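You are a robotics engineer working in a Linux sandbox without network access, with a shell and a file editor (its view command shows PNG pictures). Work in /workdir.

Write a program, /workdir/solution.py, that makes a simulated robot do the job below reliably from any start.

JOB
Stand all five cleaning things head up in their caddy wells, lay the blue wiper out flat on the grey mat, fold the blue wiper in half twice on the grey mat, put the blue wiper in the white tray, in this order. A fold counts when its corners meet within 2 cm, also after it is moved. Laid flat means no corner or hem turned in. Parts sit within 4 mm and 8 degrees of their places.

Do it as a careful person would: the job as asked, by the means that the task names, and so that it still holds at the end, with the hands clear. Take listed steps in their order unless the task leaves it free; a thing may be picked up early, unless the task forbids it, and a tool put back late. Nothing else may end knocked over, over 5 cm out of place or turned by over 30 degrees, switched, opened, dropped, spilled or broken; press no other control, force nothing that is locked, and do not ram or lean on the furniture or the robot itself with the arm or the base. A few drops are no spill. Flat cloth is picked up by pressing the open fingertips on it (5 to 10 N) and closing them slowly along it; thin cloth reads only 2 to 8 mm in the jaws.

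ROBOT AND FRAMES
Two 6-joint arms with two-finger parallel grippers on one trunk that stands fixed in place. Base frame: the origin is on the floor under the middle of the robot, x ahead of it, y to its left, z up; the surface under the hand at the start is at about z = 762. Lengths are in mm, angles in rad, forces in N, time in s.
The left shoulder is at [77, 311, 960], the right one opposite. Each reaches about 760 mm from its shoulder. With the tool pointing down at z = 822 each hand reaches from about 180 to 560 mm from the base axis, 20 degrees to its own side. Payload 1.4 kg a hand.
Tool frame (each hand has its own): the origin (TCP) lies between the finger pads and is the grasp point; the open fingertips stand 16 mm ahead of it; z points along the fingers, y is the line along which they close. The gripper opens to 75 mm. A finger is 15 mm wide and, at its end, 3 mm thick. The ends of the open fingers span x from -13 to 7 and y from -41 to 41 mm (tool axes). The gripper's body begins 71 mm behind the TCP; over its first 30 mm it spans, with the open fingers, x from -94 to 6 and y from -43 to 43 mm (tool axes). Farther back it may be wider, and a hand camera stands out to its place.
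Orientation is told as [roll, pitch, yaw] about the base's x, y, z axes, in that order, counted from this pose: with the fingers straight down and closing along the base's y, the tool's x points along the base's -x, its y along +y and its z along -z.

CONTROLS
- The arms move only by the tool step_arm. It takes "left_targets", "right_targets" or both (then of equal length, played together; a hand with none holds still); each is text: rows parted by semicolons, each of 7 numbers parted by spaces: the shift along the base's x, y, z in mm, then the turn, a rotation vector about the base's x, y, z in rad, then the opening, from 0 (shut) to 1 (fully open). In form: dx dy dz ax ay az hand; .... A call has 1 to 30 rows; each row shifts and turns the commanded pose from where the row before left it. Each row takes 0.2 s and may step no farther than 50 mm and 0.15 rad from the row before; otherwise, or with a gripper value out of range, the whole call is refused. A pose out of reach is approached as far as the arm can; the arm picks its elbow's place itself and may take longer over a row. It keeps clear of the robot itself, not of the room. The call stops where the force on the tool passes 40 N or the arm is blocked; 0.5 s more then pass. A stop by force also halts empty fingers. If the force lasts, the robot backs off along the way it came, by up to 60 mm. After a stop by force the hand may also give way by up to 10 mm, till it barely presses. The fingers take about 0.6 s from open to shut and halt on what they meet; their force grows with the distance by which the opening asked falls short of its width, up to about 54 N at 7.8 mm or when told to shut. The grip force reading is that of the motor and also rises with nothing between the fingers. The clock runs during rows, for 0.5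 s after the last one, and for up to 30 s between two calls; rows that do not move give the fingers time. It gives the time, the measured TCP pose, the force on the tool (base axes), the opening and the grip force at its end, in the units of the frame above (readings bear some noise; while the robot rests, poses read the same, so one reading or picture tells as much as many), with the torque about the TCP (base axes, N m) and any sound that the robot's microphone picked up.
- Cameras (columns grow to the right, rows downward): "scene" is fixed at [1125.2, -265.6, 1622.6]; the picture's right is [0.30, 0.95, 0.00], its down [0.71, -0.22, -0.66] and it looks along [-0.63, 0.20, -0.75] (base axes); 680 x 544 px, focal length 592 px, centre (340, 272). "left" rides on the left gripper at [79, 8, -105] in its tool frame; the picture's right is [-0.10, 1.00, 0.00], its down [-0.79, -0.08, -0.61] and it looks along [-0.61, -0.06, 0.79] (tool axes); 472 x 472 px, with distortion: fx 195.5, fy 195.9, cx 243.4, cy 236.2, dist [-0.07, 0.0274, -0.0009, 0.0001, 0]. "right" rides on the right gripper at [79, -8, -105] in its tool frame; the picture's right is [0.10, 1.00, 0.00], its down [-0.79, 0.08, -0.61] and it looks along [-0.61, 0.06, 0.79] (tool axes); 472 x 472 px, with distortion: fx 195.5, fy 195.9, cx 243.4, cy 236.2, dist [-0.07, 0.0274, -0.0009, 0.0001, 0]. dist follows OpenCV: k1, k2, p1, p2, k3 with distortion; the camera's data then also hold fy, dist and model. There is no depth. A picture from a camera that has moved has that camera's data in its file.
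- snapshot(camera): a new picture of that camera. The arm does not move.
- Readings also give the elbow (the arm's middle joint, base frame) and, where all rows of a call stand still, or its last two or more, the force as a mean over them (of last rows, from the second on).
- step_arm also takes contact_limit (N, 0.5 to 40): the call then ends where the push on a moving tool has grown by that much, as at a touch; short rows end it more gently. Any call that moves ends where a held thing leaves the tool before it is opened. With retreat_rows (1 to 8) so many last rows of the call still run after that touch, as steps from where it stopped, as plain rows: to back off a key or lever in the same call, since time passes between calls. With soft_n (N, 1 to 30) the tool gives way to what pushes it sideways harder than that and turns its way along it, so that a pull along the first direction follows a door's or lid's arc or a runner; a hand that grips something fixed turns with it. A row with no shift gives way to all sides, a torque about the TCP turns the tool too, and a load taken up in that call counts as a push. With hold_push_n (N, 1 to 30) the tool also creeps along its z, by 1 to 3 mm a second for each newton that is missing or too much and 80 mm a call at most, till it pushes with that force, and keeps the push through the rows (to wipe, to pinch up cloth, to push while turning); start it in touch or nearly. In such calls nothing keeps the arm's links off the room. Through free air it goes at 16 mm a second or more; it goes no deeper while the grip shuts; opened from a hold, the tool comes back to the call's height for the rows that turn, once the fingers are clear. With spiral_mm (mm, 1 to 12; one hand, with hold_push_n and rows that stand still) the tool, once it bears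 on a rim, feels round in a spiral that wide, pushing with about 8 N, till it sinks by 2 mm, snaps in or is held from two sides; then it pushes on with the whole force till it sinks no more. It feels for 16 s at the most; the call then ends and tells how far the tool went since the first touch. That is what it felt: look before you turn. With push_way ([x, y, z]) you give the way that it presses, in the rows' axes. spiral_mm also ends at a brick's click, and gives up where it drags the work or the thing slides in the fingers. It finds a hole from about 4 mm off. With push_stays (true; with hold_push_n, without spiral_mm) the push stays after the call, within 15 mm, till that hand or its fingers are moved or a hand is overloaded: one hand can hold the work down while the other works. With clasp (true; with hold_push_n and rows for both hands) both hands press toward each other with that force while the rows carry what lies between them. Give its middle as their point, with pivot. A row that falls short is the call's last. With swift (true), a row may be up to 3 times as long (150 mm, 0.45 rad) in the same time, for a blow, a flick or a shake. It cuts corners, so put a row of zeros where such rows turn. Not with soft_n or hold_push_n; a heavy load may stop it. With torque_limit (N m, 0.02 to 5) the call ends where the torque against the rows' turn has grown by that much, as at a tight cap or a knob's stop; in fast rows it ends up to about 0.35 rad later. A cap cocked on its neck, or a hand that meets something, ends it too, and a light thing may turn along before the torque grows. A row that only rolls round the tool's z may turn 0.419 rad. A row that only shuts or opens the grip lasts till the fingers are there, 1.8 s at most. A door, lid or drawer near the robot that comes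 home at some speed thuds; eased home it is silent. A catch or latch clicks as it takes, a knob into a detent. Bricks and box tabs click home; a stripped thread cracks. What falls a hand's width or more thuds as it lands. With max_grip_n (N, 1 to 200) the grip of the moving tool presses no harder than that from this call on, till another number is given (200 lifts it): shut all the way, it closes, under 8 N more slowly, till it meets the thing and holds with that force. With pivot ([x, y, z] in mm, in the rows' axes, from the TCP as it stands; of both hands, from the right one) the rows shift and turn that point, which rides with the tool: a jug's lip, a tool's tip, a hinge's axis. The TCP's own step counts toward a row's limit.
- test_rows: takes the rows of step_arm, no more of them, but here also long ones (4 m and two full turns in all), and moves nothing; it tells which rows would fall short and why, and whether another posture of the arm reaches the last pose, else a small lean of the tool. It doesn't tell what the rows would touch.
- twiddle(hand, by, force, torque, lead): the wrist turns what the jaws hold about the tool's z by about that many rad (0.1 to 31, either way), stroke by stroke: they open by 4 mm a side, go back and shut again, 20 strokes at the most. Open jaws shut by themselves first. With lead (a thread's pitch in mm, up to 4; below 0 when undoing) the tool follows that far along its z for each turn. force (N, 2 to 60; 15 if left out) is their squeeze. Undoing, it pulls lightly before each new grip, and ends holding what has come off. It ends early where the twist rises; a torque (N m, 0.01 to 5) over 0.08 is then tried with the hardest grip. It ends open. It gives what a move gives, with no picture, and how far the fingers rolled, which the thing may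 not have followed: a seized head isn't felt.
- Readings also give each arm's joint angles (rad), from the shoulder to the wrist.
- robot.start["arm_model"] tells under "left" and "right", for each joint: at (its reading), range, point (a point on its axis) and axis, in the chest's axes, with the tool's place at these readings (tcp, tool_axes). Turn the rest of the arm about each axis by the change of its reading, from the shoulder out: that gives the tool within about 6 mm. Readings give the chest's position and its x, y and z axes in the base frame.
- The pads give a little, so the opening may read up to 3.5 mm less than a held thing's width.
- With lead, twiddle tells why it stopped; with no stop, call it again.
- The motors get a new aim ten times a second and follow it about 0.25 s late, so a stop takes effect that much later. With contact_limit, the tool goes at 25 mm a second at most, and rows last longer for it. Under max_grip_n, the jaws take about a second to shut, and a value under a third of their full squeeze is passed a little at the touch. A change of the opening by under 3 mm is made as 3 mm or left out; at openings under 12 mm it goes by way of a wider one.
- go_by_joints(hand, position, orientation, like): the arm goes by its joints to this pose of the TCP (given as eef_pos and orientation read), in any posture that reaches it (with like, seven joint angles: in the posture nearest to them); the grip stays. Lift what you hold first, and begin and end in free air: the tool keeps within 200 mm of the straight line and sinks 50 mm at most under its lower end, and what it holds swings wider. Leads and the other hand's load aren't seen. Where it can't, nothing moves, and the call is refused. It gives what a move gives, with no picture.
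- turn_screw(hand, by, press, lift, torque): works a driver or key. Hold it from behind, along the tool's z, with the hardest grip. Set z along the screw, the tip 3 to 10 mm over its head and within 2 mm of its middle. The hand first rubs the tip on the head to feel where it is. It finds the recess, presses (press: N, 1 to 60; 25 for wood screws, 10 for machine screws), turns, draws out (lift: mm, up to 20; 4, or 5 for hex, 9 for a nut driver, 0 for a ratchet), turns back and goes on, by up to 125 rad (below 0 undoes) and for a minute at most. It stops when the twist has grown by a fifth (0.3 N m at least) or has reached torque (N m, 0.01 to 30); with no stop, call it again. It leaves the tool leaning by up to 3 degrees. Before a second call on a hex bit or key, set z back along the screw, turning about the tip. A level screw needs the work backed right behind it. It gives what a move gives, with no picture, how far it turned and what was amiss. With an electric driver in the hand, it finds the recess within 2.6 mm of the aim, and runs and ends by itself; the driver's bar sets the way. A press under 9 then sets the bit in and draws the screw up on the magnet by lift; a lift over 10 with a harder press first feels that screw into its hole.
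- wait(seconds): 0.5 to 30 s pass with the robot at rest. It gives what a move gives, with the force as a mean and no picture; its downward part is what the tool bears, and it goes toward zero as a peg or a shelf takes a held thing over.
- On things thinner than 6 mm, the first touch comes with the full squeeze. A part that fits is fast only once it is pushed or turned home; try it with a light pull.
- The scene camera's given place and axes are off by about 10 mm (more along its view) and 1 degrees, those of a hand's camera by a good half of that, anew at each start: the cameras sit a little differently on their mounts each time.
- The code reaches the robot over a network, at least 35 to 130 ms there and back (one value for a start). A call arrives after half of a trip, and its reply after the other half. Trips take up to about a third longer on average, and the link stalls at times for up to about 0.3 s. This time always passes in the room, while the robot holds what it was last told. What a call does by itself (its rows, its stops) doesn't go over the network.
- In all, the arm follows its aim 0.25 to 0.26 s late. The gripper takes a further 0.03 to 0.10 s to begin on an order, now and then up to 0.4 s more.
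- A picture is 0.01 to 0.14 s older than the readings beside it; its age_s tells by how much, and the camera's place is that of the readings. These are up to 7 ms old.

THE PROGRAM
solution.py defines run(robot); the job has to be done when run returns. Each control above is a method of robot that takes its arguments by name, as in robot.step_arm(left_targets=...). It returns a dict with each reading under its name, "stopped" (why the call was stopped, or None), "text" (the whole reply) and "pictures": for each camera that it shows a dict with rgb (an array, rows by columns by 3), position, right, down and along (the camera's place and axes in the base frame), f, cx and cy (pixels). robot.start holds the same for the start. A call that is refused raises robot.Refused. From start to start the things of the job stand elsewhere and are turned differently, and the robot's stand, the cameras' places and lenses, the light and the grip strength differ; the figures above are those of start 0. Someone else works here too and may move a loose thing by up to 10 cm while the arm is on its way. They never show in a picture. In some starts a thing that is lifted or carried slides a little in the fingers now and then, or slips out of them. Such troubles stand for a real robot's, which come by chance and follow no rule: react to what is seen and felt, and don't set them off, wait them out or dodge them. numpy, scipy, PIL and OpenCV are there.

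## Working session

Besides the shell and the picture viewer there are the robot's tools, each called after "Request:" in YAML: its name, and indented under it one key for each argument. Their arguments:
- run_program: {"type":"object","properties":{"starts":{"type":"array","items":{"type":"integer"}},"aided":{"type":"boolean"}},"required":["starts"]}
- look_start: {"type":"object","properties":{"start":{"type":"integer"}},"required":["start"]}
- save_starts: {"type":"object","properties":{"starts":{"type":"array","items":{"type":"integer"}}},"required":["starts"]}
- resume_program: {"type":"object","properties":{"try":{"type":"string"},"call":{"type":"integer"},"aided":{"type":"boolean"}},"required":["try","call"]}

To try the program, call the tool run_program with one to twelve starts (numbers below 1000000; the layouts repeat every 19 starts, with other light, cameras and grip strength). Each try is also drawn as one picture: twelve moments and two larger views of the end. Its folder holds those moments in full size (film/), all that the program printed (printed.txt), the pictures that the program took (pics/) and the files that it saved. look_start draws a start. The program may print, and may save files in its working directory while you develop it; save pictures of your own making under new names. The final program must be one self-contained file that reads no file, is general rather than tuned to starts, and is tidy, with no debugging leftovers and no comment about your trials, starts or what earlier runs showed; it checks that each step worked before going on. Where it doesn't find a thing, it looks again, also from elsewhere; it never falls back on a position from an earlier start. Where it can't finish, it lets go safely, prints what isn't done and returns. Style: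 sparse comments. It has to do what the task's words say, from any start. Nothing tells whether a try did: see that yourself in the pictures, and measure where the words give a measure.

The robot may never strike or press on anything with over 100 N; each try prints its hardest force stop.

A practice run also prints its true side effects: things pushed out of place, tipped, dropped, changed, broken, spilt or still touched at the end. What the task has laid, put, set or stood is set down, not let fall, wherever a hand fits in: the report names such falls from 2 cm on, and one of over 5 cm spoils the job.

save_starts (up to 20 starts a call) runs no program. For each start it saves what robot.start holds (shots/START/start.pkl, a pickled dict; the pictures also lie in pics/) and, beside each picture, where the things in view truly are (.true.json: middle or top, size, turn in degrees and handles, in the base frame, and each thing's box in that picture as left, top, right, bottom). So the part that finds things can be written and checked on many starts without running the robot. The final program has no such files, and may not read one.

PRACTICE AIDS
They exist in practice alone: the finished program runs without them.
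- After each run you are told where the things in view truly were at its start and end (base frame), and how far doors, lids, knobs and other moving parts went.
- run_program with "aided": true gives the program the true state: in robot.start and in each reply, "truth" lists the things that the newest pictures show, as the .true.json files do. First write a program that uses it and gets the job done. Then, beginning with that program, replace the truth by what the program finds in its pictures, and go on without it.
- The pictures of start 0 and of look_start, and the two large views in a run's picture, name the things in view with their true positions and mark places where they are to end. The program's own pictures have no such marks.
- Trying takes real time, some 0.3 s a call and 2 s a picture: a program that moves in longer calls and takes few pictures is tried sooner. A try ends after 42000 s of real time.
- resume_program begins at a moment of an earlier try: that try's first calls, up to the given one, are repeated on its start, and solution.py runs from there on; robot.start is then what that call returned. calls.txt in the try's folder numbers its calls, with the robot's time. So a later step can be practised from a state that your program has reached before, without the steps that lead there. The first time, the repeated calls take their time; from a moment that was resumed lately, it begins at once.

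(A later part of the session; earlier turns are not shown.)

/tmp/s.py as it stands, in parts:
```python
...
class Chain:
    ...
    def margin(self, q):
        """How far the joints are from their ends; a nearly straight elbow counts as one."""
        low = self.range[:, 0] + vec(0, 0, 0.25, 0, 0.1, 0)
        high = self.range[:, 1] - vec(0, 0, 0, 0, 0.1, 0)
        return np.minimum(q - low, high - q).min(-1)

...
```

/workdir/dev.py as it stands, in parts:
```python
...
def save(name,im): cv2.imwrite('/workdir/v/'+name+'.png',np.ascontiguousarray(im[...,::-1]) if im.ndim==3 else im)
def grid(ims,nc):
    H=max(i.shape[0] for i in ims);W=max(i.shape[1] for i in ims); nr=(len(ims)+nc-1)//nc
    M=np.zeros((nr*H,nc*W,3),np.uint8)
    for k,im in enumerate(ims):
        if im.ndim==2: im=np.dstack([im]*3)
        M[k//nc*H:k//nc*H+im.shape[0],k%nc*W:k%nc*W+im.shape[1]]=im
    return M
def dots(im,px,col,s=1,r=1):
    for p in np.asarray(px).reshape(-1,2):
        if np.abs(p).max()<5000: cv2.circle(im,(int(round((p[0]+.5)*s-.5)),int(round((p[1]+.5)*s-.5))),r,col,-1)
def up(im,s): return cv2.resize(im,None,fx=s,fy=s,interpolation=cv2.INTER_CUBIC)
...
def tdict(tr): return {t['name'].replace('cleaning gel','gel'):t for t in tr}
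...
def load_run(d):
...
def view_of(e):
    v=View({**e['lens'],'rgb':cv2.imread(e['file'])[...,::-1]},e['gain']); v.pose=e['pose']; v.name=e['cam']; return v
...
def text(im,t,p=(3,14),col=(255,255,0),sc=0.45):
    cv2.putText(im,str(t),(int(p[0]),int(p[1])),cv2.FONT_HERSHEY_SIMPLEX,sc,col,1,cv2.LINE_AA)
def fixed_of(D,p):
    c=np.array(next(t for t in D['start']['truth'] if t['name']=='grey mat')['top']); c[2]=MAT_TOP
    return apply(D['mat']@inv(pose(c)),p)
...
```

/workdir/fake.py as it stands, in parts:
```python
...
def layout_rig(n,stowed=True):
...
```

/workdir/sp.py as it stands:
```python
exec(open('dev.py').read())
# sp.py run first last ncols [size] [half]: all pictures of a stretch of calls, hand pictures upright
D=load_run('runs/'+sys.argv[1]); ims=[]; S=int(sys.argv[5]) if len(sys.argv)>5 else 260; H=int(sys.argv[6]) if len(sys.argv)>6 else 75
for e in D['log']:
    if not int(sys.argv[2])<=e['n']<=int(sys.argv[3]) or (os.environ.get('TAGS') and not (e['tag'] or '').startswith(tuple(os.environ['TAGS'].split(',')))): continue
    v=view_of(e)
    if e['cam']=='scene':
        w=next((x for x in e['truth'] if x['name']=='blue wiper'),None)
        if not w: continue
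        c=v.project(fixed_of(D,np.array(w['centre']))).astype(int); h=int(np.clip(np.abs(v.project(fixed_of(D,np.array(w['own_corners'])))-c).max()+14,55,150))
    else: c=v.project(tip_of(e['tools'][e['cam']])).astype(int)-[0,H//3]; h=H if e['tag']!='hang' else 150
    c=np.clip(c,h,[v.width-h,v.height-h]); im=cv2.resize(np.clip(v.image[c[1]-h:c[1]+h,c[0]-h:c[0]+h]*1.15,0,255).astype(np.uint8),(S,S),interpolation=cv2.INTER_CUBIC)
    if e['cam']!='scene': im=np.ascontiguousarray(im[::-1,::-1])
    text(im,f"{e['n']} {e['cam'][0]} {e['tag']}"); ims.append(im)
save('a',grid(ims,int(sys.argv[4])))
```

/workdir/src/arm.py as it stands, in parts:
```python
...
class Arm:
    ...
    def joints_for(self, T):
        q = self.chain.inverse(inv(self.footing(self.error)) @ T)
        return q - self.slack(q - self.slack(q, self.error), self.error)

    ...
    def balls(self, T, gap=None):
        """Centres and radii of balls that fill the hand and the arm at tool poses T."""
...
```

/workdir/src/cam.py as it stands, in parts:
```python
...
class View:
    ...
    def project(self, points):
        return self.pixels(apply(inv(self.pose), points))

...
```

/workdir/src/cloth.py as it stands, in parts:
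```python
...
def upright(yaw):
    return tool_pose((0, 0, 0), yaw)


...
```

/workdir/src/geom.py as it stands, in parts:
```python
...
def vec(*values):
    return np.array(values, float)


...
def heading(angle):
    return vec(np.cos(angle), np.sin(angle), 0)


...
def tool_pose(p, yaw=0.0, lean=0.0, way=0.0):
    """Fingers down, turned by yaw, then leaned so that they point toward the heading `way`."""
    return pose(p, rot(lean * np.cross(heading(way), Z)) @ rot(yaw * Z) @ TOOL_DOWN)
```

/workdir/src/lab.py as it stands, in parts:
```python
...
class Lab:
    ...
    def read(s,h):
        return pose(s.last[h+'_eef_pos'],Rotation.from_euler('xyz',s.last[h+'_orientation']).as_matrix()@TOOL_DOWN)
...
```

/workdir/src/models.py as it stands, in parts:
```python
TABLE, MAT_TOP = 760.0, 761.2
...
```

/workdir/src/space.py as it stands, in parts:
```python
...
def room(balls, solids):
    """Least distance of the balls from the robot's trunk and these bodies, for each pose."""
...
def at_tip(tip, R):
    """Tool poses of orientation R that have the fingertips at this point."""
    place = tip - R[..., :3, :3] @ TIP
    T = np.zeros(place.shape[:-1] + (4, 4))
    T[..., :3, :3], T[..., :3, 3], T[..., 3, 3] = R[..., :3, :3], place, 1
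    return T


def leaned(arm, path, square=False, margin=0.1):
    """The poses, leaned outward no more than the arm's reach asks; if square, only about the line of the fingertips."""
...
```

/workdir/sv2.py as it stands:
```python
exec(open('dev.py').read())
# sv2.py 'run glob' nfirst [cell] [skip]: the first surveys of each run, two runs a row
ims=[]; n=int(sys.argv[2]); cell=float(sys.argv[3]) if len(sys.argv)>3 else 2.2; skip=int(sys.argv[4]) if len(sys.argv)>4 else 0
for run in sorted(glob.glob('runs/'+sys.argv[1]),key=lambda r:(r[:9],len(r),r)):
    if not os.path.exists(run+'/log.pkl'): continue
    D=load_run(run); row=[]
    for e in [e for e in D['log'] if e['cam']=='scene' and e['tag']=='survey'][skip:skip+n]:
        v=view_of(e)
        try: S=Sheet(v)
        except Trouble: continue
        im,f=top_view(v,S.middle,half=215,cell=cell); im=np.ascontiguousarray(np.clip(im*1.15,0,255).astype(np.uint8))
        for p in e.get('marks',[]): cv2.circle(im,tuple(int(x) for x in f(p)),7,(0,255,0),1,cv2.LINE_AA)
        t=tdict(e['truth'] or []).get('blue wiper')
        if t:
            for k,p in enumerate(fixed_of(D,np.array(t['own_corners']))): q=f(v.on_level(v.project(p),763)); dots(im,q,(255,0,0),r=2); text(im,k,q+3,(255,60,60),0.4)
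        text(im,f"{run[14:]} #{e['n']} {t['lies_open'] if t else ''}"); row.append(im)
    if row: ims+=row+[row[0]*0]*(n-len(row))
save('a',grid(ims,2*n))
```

View /workdir/v/a.png

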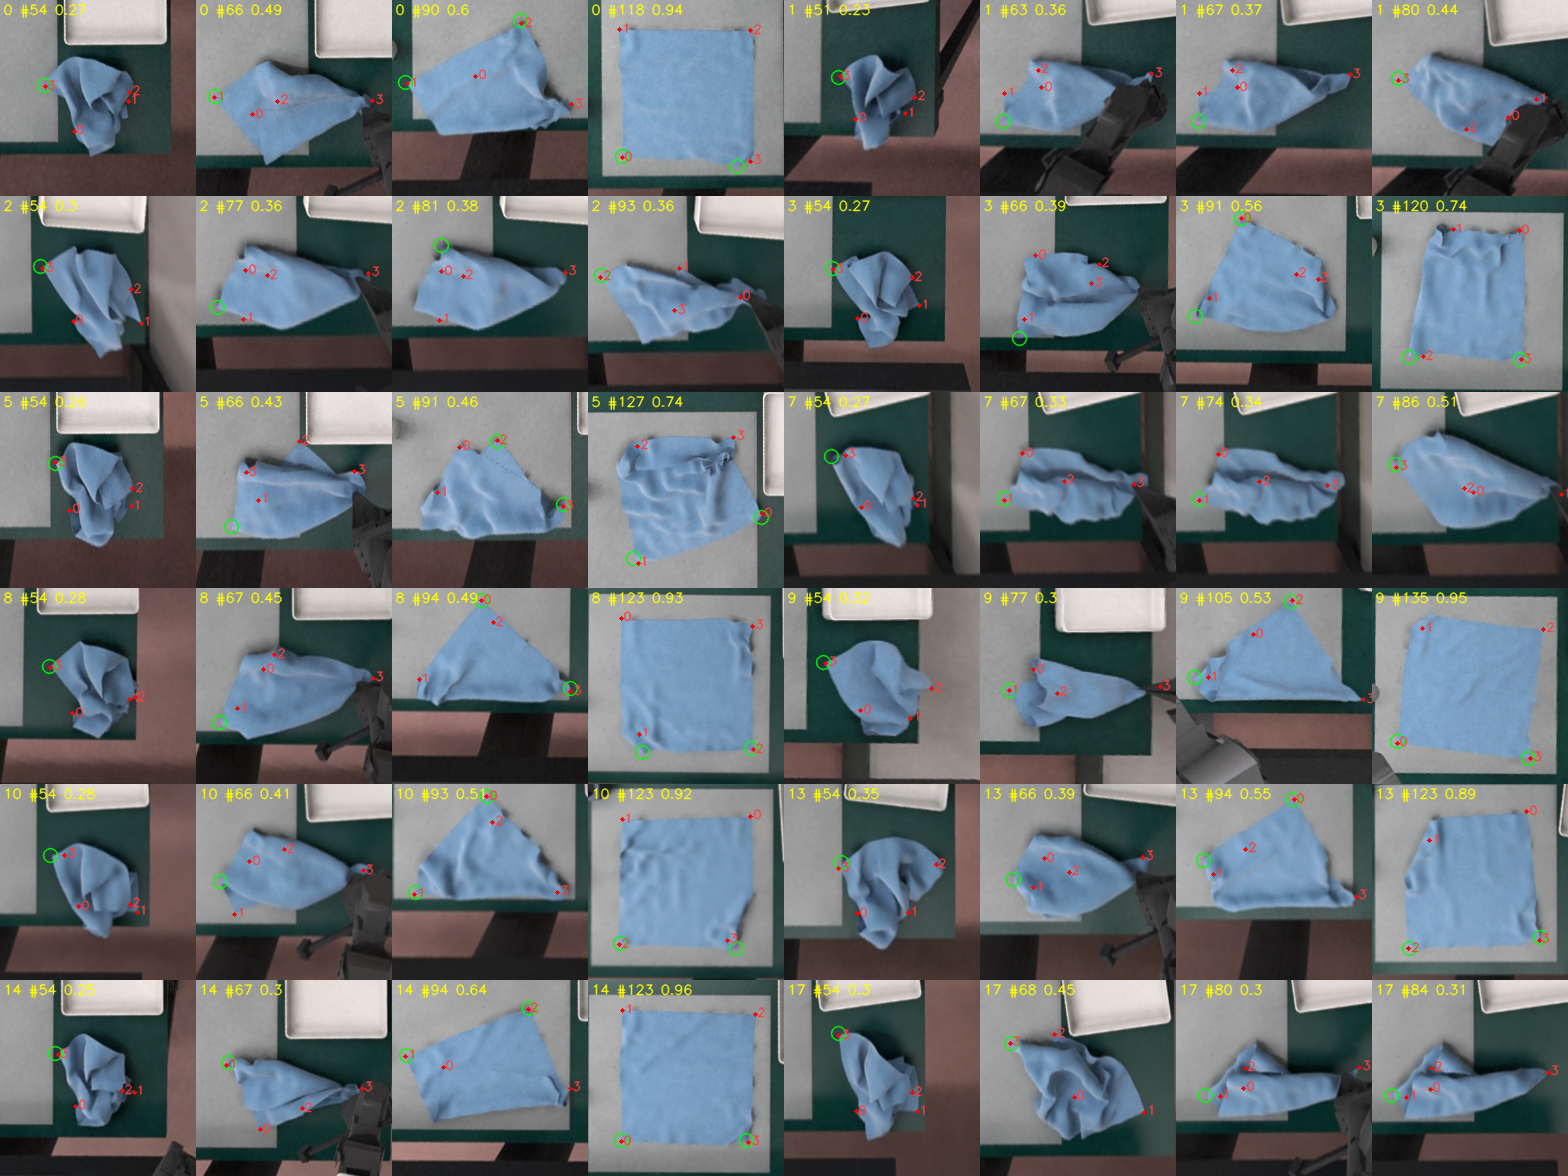

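```bash
cd /workdir && for s in 5 9 17; do echo == $s; grep -h -E "flaws|PAIRS half|pressed|span|refined|SURVEY" runs/052_start$s/dbg.txt | grep -B9 "PAIRS half" | cut -c1-230; done; rm -f v/a.png; ls runs/052_start{5,9,17}/cp_*flat* runs/052_start{5,9,17}/cp_*half*
```

```text
== 5
[227 #136] pressed left [ 1.7 -0.2  4.7] [-0.3  2.1  9.2]
[238 #145] span 219 [ 2.3 -3.3  1.8] [0.2 2.7 0.6]
[258 #156] SURVEY open 0.97 area 0.98 misfit [9. 7. 6. 3. 8. 2.] quad [293. 285. 292. 287.] D [295. 410. 288. 285. 405. 285.] z [2. 2. 2. 2.] top 772.0
[271 #164] NOTE flaws 9 4 [6. 3. 8. 2.] [3. 4. 8. 2.] true [3. 5. 7. 6.]
[278 #168] refined [array([-0.,  0.,  0.]), array([-0.1, -3.3,  0. ])]
[282 #172] pressed right [-0.2 -0.6  0.7] [ 1.1 -1.1  8.7]
[282 #173] pressed left [-0.1 -2.3  5.4] [-3.6  1.8 10.4]
[311 #182] span 276 [ 2.7 -1.3  1.2] [2.  2.3 0.4]
[330 #194] SURVEY open 0.53 area 0.55 misfit [151.  14.   2.   8.  20.  16.] quad [295. 143. 306. 171.] D [292. 309.  30.  36. 263. 281.] z [ 6. 10.  2.  2.] top 776.0
[330 #194] PAIRS half [30. 36.] xy [29. 36.] rel [[0, 0, 6], [31, 290, 10], [1, 309, 2], [9, 28, 2]]
== 9
[424 #280] SURVEY open 0.98 area 0.99 misfit [ 7.  3.  2.  3.  4. 18.] quad [292. 293. 292. 287.] D [263. 420. 293. 275. 373. 294.] z [ 2. 14.  2.  2.] top 775.0
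[436 #288] NOTE flaws 7 3 [ 2.  3.  4. 18.] [ 1.  2.  2. 19.] true [ 2.  2.  2. 35.]
[452 #298] SURVEY open 0.98 area 0.99 misfit [ 6.  3.  2.  3.  4. 16.] quad [290. 293. 293. 288.] D [283. 420. 293. 289. 400. 294.] z [ 2. 17.  2.  2.] top 778.0
[463 #306] NOTE flaws 8 3 [ 2.  3.  4. 16.] [1. 4. 3. 7.] true [ 2.  2.  2. 17.]
[470 #310] refined [array([-0.2, -0.3,  0. ]), array([0.1, 0.3, 0. ])]
[475 #314] pressed right [-0.7  0.5  2.4] [ 1.5  1.1 10.5]
[475 #315] pressed left [ 0.5 -1.9  1.8] [-0.6  0.1 10.9]
[485 #323] span 280 [ 1.5 -3.1  0.7] [-3.5  1.1 -2.3]
[506 #336] SURVEY open 0.51 area 0.50 misfit [153.   3.   3.   2.   4.  11.] quad [292. 146. 298. 141.] D [ 26. 301. 292. 279. 270.   9.] z [3. 2. 2. 3.] top 776.0
[506 #336] PAIRS half [26.  9.] xy [26.  9.] rel [[0, 0, 3], [-13, -23, 2], [9, -301, 2], [7, -292, 3]]
== 17
[296 #181] SURVEY open 0.94 area 0.96 misfit [13.  8. 10.  1.  6.  3.] quad [283. 281. 293. 291.] D [285. 410. 292. 272. 397. 291.] z [ 2. 11.  2.  2.] top 781.0
[308 #189] NOTE flaws 11 9 [10.  1.  6.  3.] [13.  2.  6.  1.] true [18.  3.  4.  3.]
[324 #198] SURVEY open 0.94 area 0.96 misfit [13.  8.  9.  1.  6.  2.] quad [281. 283. 294. 291.] D [285. 410. 292. 275. 399. 291.] z [2. 9. 2. 2.] top 779.0
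[335 #206] NOTE flaws 11 7 [9. 1. 6. 2.] [10.  2.  6.  1.] true [14.  3.  4.  3.]
[342 #210] refined [array([ 0.1, -0.2,  0. ]), array([-0.2,  2. ,  0. ])]
[347 #214] pressed right [-2.2  1.2  1.3] [-0.2 -1.   9.7]
[347 #215] pressed left [ 1.6 -0.1  2.1] [ 1.6 -0.5 10.2]
[357 #223] span 279 [ 1.1 -4.   0.4] [2.7 3.4 0.8]
[378 #236] SURVEY open 0.5 area 0.49 misfit [151.   6.   5.   3.   5.   4.] quad [294. 143. 286. 143.] D [280. 285.   3.  21. 282. 287.] z [2. 2. 6. 4.] top 779.0
[378 #236] PAIRS half [ 3. 21.] xy [ 3. 21.] rel [[0, 0, 2], [-27, -279, 2], [-7, -285, 6], [-2, 2, 4]]
runs/052_start17/cp_0206_flat.pkl
runs/052_start17/cp_0236_half.pkl
runs/052_start5/cp_0164_flat.pkl
runs/052_start5/cp_0194_half.pkl
runs/052_start9/cp_0306_flat.pkl
runs/052_start9/cp_0336_half.pkl
```

```bash
cd /workdir && rm -f v/a.png; python3 sp.py 052_start5 166 194 5 300 85
```

```text
(no output)
```

View /workdir/v/a.png

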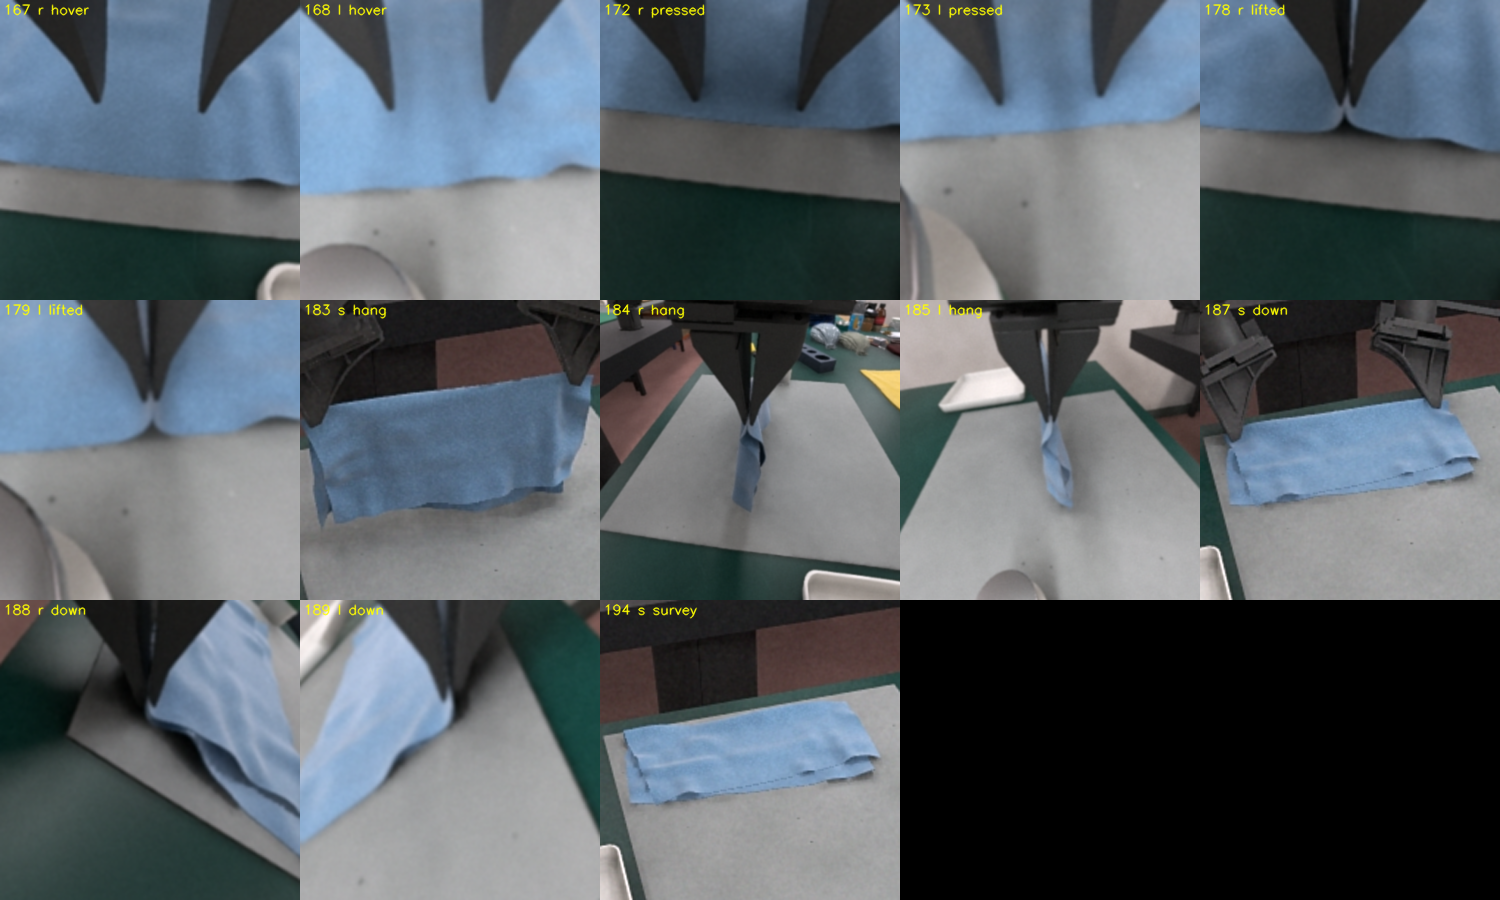

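```bash
cd /workdir
rm -f v/a.png; python3 sv2.py '040_*' 4 2.3; python3 - <<'EOF'
import json
t=json.load(open('/workdir/shots/0/pics/000_scene.true.json'))
print([x for x in t['things'] if x['name']=='blue wiper'])
EOF
```

```text
[{'name': 'blue wiper', 'centre': [356.0, -339.0, 783.0], 'corners': [[260.0, -319.0, 793.0], [380.0, -414.0, 766.0], [443.0, -372.0, 790.0], [383.0, -223.0, 763.0]], 'top_z': 828.0, 'own_corners': [[290.0, -286.0, 769.0], [348.0, -405.0, 761.0], [368.0, -409.0, 761.0], [383.0, -223.0, 763.0]], 'lies_open': 0.27, 'box': [137, 251, 240, 333]}]
```

View /workdir/v/a.png

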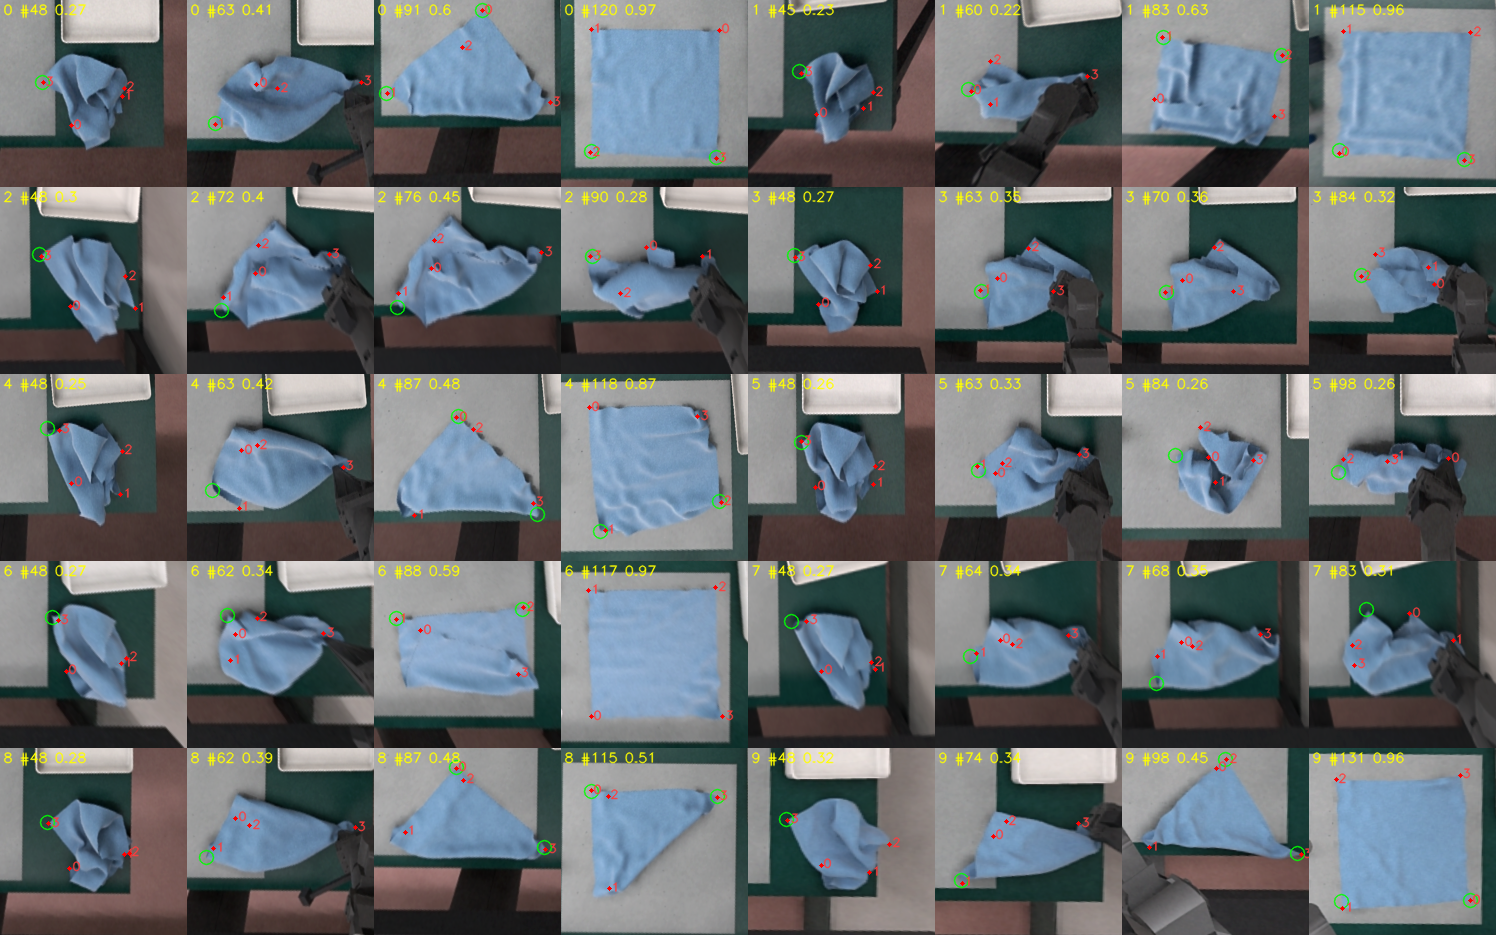

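```bash
cd /workdir && cat > /tmp/h.py <<'EOF'
exec(open('dev.py').read())
ims=[]
for run in sorted(glob.glob('runs/052_*'),key=lambda r:(len(r),r))[:12]:
    D=load_run(run)
    s=next(e for e in D['log'] if e['tag']=='survey'); e=next(e for e in D['log'] if e['tag']=='hover')
    t=tdict(s['truth'])['blue wiper']; c=fixed_of(D,np.array(t['own_corners']))
    v=view_of(s); p=v.project(c[3]*0.5+0.5*fixed_of(D,np.array(t['centre']))).astype(int); h=52
    im=up(np.clip(v.image[p[1]-h:p[1]+h,p[0]-h:p[0]+h]*1.15,0,255).astype(np.uint8),3.4)
    for k,q in enumerate(v.project(c)): q=(q-p+h+.5)*3.4; dots(im,q,(255,0,0),r=2); text(im,k,q+3,(255,60,60))
    text(im,run[14:]); ims.append(im)
save('a',grid(ims,4))
EOF
rm -f v/a.png; python3 /tmp/h.py
```

```text
(no output)
```

View /workdir/v/a.png

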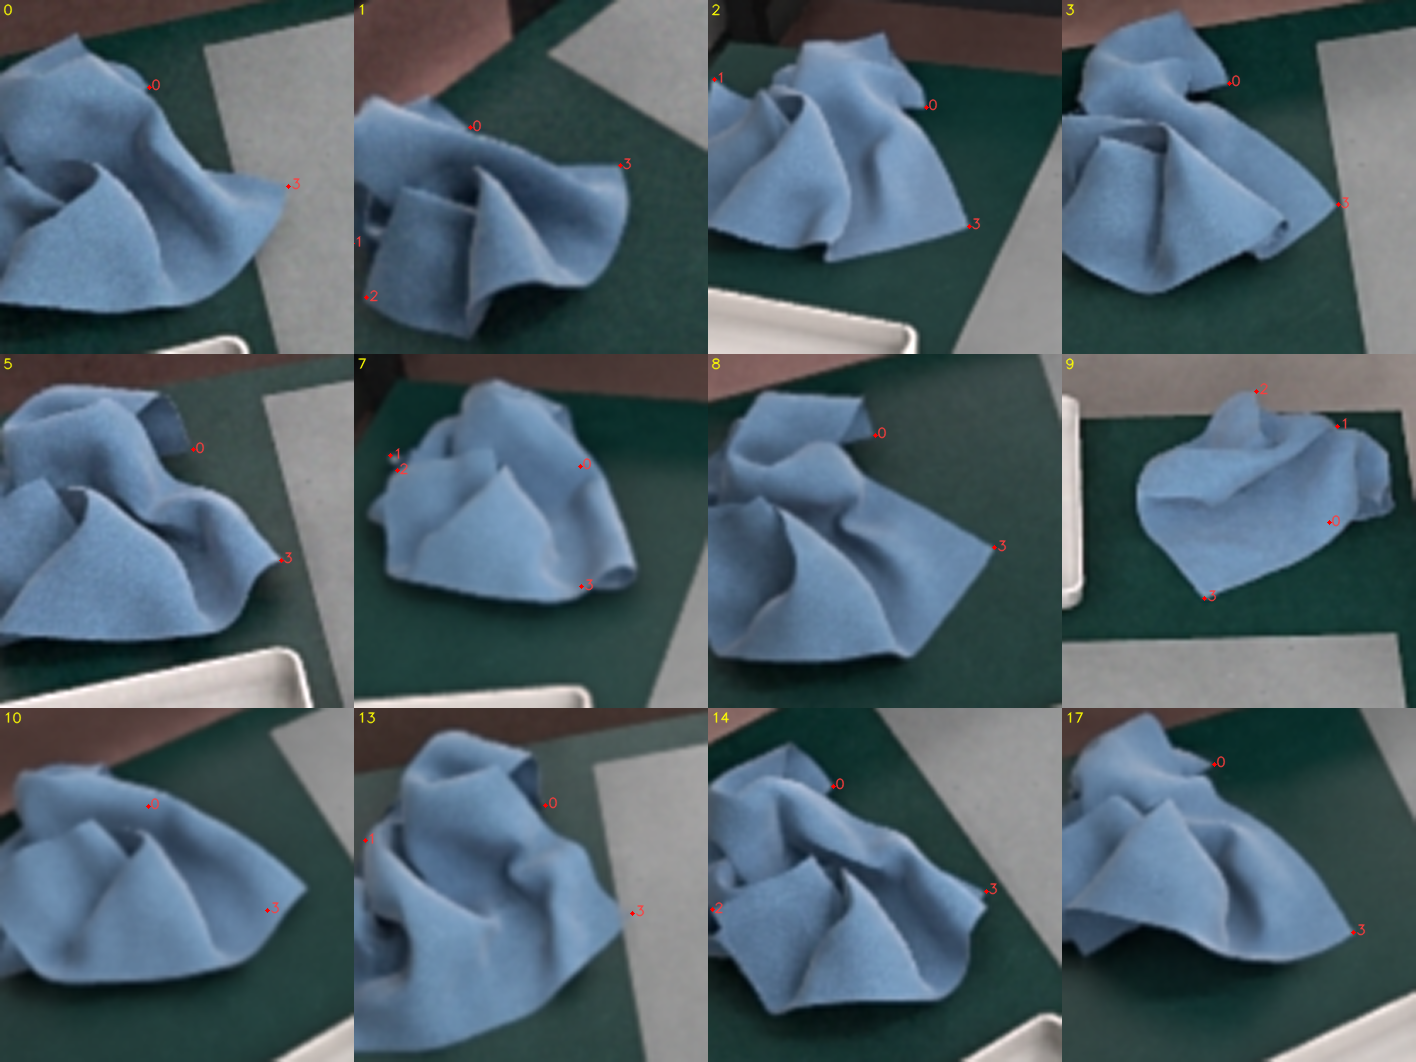

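```bash
cd /workdir && cat fake.py | head -60; cat src/kin.py | sed -n 1,86p | grep -n "def \|range" 
```

```text
exec(open('dev.py').read())
class Fake:
    """kinematic stand-in"""
    class Refused(Exception): pass
    def __init__(s,start):
        s.start=start; s.n=0; s.truth=None; s.t=0; s.state={k:v for k,v in start.items() if k.startswith(('left','right'))}
        s.T={a:pose(start[a+'_eef_pos'],Rotation.from_euler('xyz',start[a+'_orientation']).as_matrix()@TOOL_DOWN) for a in SIDES}; s.gap={a:75 for a in SIDES}; s.taut=None
    def reply(s):
        s.n+=1; r=dict(s.state,stopped=None,t=s.t)
        T=dict(s.T)
        if max(s.gap.values())<3 and s.taut:
            d=T['left'][:3,3]-T['right'][:3,3]; e=max(0,norm(d)-s.taut)*unit(d)/2; T={'left':shifted(T['left'],-e),'right':shifted(T['right'],e)}
        for a in SIDES:
            r[a+'_eef_pos']=T[a][:3,3]; r[a+'_orientation']=Rotation.from_matrix(T[a][:3,:3]@TOOL_DOWN).as_euler('xyz'); r[a+'_finger_gap']=s.gap[a]
        return r
    def step_arm(s,**k):
        for a in SIDES:
            if a+'_targets' in k:
                rows=[np.array(r.split(),float) for r in k[a+'_targets'].split(';')]
                for r in rows:
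                    assert norm(r[:3])<=50 and norm(r[3:6])<=0.15 and 0<=r[6]<=1
                    s.T[a]=nudged(s.T[a],r[:6]); s.gap[a]=max(2,75*r[6])
        s.t+=0.2*len(rows)+0.5; return s.reply()
    def wait(s,seconds): return s.reply()
    def snapshot(s,camera):
        p=s.start['pictures'][camera]; return dict(pictures={camera:{**p,'rgb':np.zeros((8,8,3),np.uint8)}})
def log(*a): print(*a)
def record(*a): pass
def checkpoint(*a,**k): pass
def judge(*a): pass
def report(*a): pass
def fake_rig(cp):
    D=pickle.load(open(cp,'rb')); f=Fake(D['start']); rig=Rig(f); rig.mat,rig.scene_pose,rig.gains=Body(MAT,D['mat']),D['scene'],D['gains']
    rig.solids={n:Body({**SHAPES,'caddy':CADDY,'tray':TRAY}[n],T) for n,T in D['solids'].items()}
    for s,a in rig.arms.items(): a.__dict__.update(D['arms'][s]); f.T[s]=a.command
    rig.note(f.reply()); return rig,D
def logged_sheet(run,n):
    return Sheet(view_of(next(e for e in load_run(run)['log'] if e['n']==n)))
Sheet.refine=lambda *a:None
Rig.learn=lambda *a:None
def poly(pts):
    S=Sheet.__new__(Sheet); S.z=MAT_TOP
    m=np.zeros(S.GRID.shape[:2],np.uint8); cv2.fillPoly(m,[np.int32((np.array(pts)[:,:2]-S.GRID[0,0,:2])[:,::-1]/S.CELL)],1); S.blue=np.float32(m); S.trace(); return S
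def rect(c,a,b): return poly([c+vec(i*a/2,j*b/2,0) for i,j in ((1,1),(1,-1),(-1,-1),(-1,1))])
def layout_rig(n,stowed=True):
    start=pickle.load(open(f'shots/{n}/start.pkl','rb')); T={}
    for f in glob.glob(f'shots/{n}/pics/*.true.json'): T.update(tdict(json.load(open(f))['things']))
    f=Fake(start); rig=Rig(f); rig.note(f.reply()); rig.T=T
    rig.mat=Body(MAT,pose(vec(*T['grey mat']['top'][:2],MAT_TOP))); t=T['wiper tray']
    rig.solids['tray']=Body(TRAY,pose(vec(*t['top'][:2],TABLE),rot(np.radians(t['yaw'])*Z)))
    C=rig.solids['caddy']=Body(CADDY,truth_pose(T['cleaning caddy']))
    for k,sh in SHAPES.items(): rig.solids[k]=Body(sh,C.pose@pose((WELLS[k][0],0,4)) if stowed else truth_pose(T[k]))
    return rig
1:def turns(axis, angles):
13:    def __init__(self, start, side):
17:        self.at, self.range = pick("at"), pick("range")
27:    def in_plane(self, points):
31:    def frames(self, q):
36:        for j in range(6):
45:    def forward(self, q):
48:    def inverse(self, T):
49:        """Joint angles (elbow up) for tool poses (..., 4, 4); beyond its reach the elbow's is far out of range."""
70:        middle = self.range.mean(1)
73:    def margin(self, q):
75:        low = self.range[:, 0] + vec(0, 0, 0.25, 0, 0.1, 0)
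76:        high = self.range[:, 1] - vec(0, 0, 0, 0, 0.1, 0)
79:    def loads(self, q):
84:        weights = vec(11.8, 8.8, 4.4, 3.9, 6.9) * (np.arange(1, 6) >= np.arange(6)[:, None])
```

```bash
cd /workdir && cat > /tmp/r.py <<'EOF'
exec(open('fake.py').read())
rig=layout_rig(0); R,L=rig.right,rig.left
for x,y,z in ((380,-100,470),(420,-100,470),(340,-140,470),(380,-100,520),(450,-150,470),(380,0,470)):
    out=[]
    for yaw in (-1,0,0.8,1.57):
        T=leaned(R,at_tip(vec(x,y,MAT_TOP+z),upright(yaw)))[0]; out.append('%.2f/%.2f'%(np.arccos(-T[2,2]),R.chain.margin(R.joints_for(T))))
    print('R',x,y,z,out)
for x,y,z in ((380,-100,120),(420,-100,120),(380,0,120),(450,-150,120),(380,-100,170)):
  for lean in (1.2,1.5):
    out=[]
    for h in (-0.4,-0.8,-1.2,-1.57,-1.9):
      for back in (120,-25):
        T=at_tip(vec(x,y,MAT_TOP+z)-back*heading(h),tool_pose((0,0,0),h,lean,h)[:3,:3]); c,r=L.balls([T],75)
        out.append('%.2f/%.0f'%(L.chain.margin(L.joints_for(T)),room((c,r),[])[0]))
    print('L',x,y,z,lean,'low %.0f'%((c[...,2]-r).min()-TABLE),' '.join(out))
EOF
python3 /tmp/r.py
```

```text
R 380 -100 470 ['0.80/0.18', '0.90/0.21', '0.90/0.18', '0.85/0.17']
R 420 -100 470 ['0.80/0.14', '0.90/0.15', '0.95/0.27', '0.85/0.14']
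R 340 -140 470 ['0.80/0.14', '0.85/0.11', '0.90/0.19', '0.85/0.17']
R 380 -100 520 ['0.95/0.19', '1.05/0.20', '1.05/0.14', '1.00/0.17']
R 450 -150 470 ['0.85/0.22', '0.95/0.27', '0.95/0.28', '0.85/0.17']
R 380 0 470 ['0.80/0.17', '0.95/0.30', '0.95/0.12', '0.90/0.13']
L 380 -100 120 1.2 low 74 0.58/-47 0.84/52 0.32/-20 0.87/81 0.42/72 0.91/125 0.39/158 0.64/158 0.23/213 0.35/167
L 380 -100 120 1.5 low 29 0.15/-66 0.34/60 -0.18/-10 0.24/86 -0.07/77 0.26/130 0.18/152 0.40/152 -0.16/213 0.15/167
L 420 -100 120 1.2 low 74 0.64/-42 0.91/92 0.41/20 0.92/121 0.56/112 0.99/165 0.36/196 0.59/196 0.23/253 0.32/207
L 420 -100 120 1.5 low 29 0.14/-29 0.38/85 -0.10/30 0.30/117 0.05/117 0.35/170 0.15/191 0.47/191 -0.49/253 0.10/206
L 380 0 120 1.2 low 74 0.22/-47 0.65/52 0.05/-20 0.60/81 0.31/72 0.68/125 0.24/158 0.47/158 -0.08/213 0.25/167
L 380 0 120 1.5 low 29 -0.19/-66 0.10/60 -0.66/-10 0.03/86 -0.07/77 0.11/130 -0.07/152 0.30/152 -0.85/213 -0.04/167
L 450 -150 120 1.2 low 74 0.72/-12 0.91/122 0.65/50 1.05/151 0.78/142 1.03/195 0.42/225 0.63/225 0.23/283 0.35/236
L 450 -150 120 1.5 low 29 0.28/1 0.55/108 0.07/60 0.46/143 0.17/147 0.50/200 0.24/220 0.52/221 -0.07/283 0.15/236
L 380 -100 170 1.2 low 109 0.59/3 0.84/64 0.42/10 0.99/91 0.51/83 1.03/132 0.39/178 0.64/178 0.23/224 0.35/180
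L 380 -100 170 1.5 low 79 0.42/-42 0.51/65 0.18/-10 0.43/91 0.27/77 0.45/130 0.18/169 0.53/169 -0.18/223 0.15/179
```

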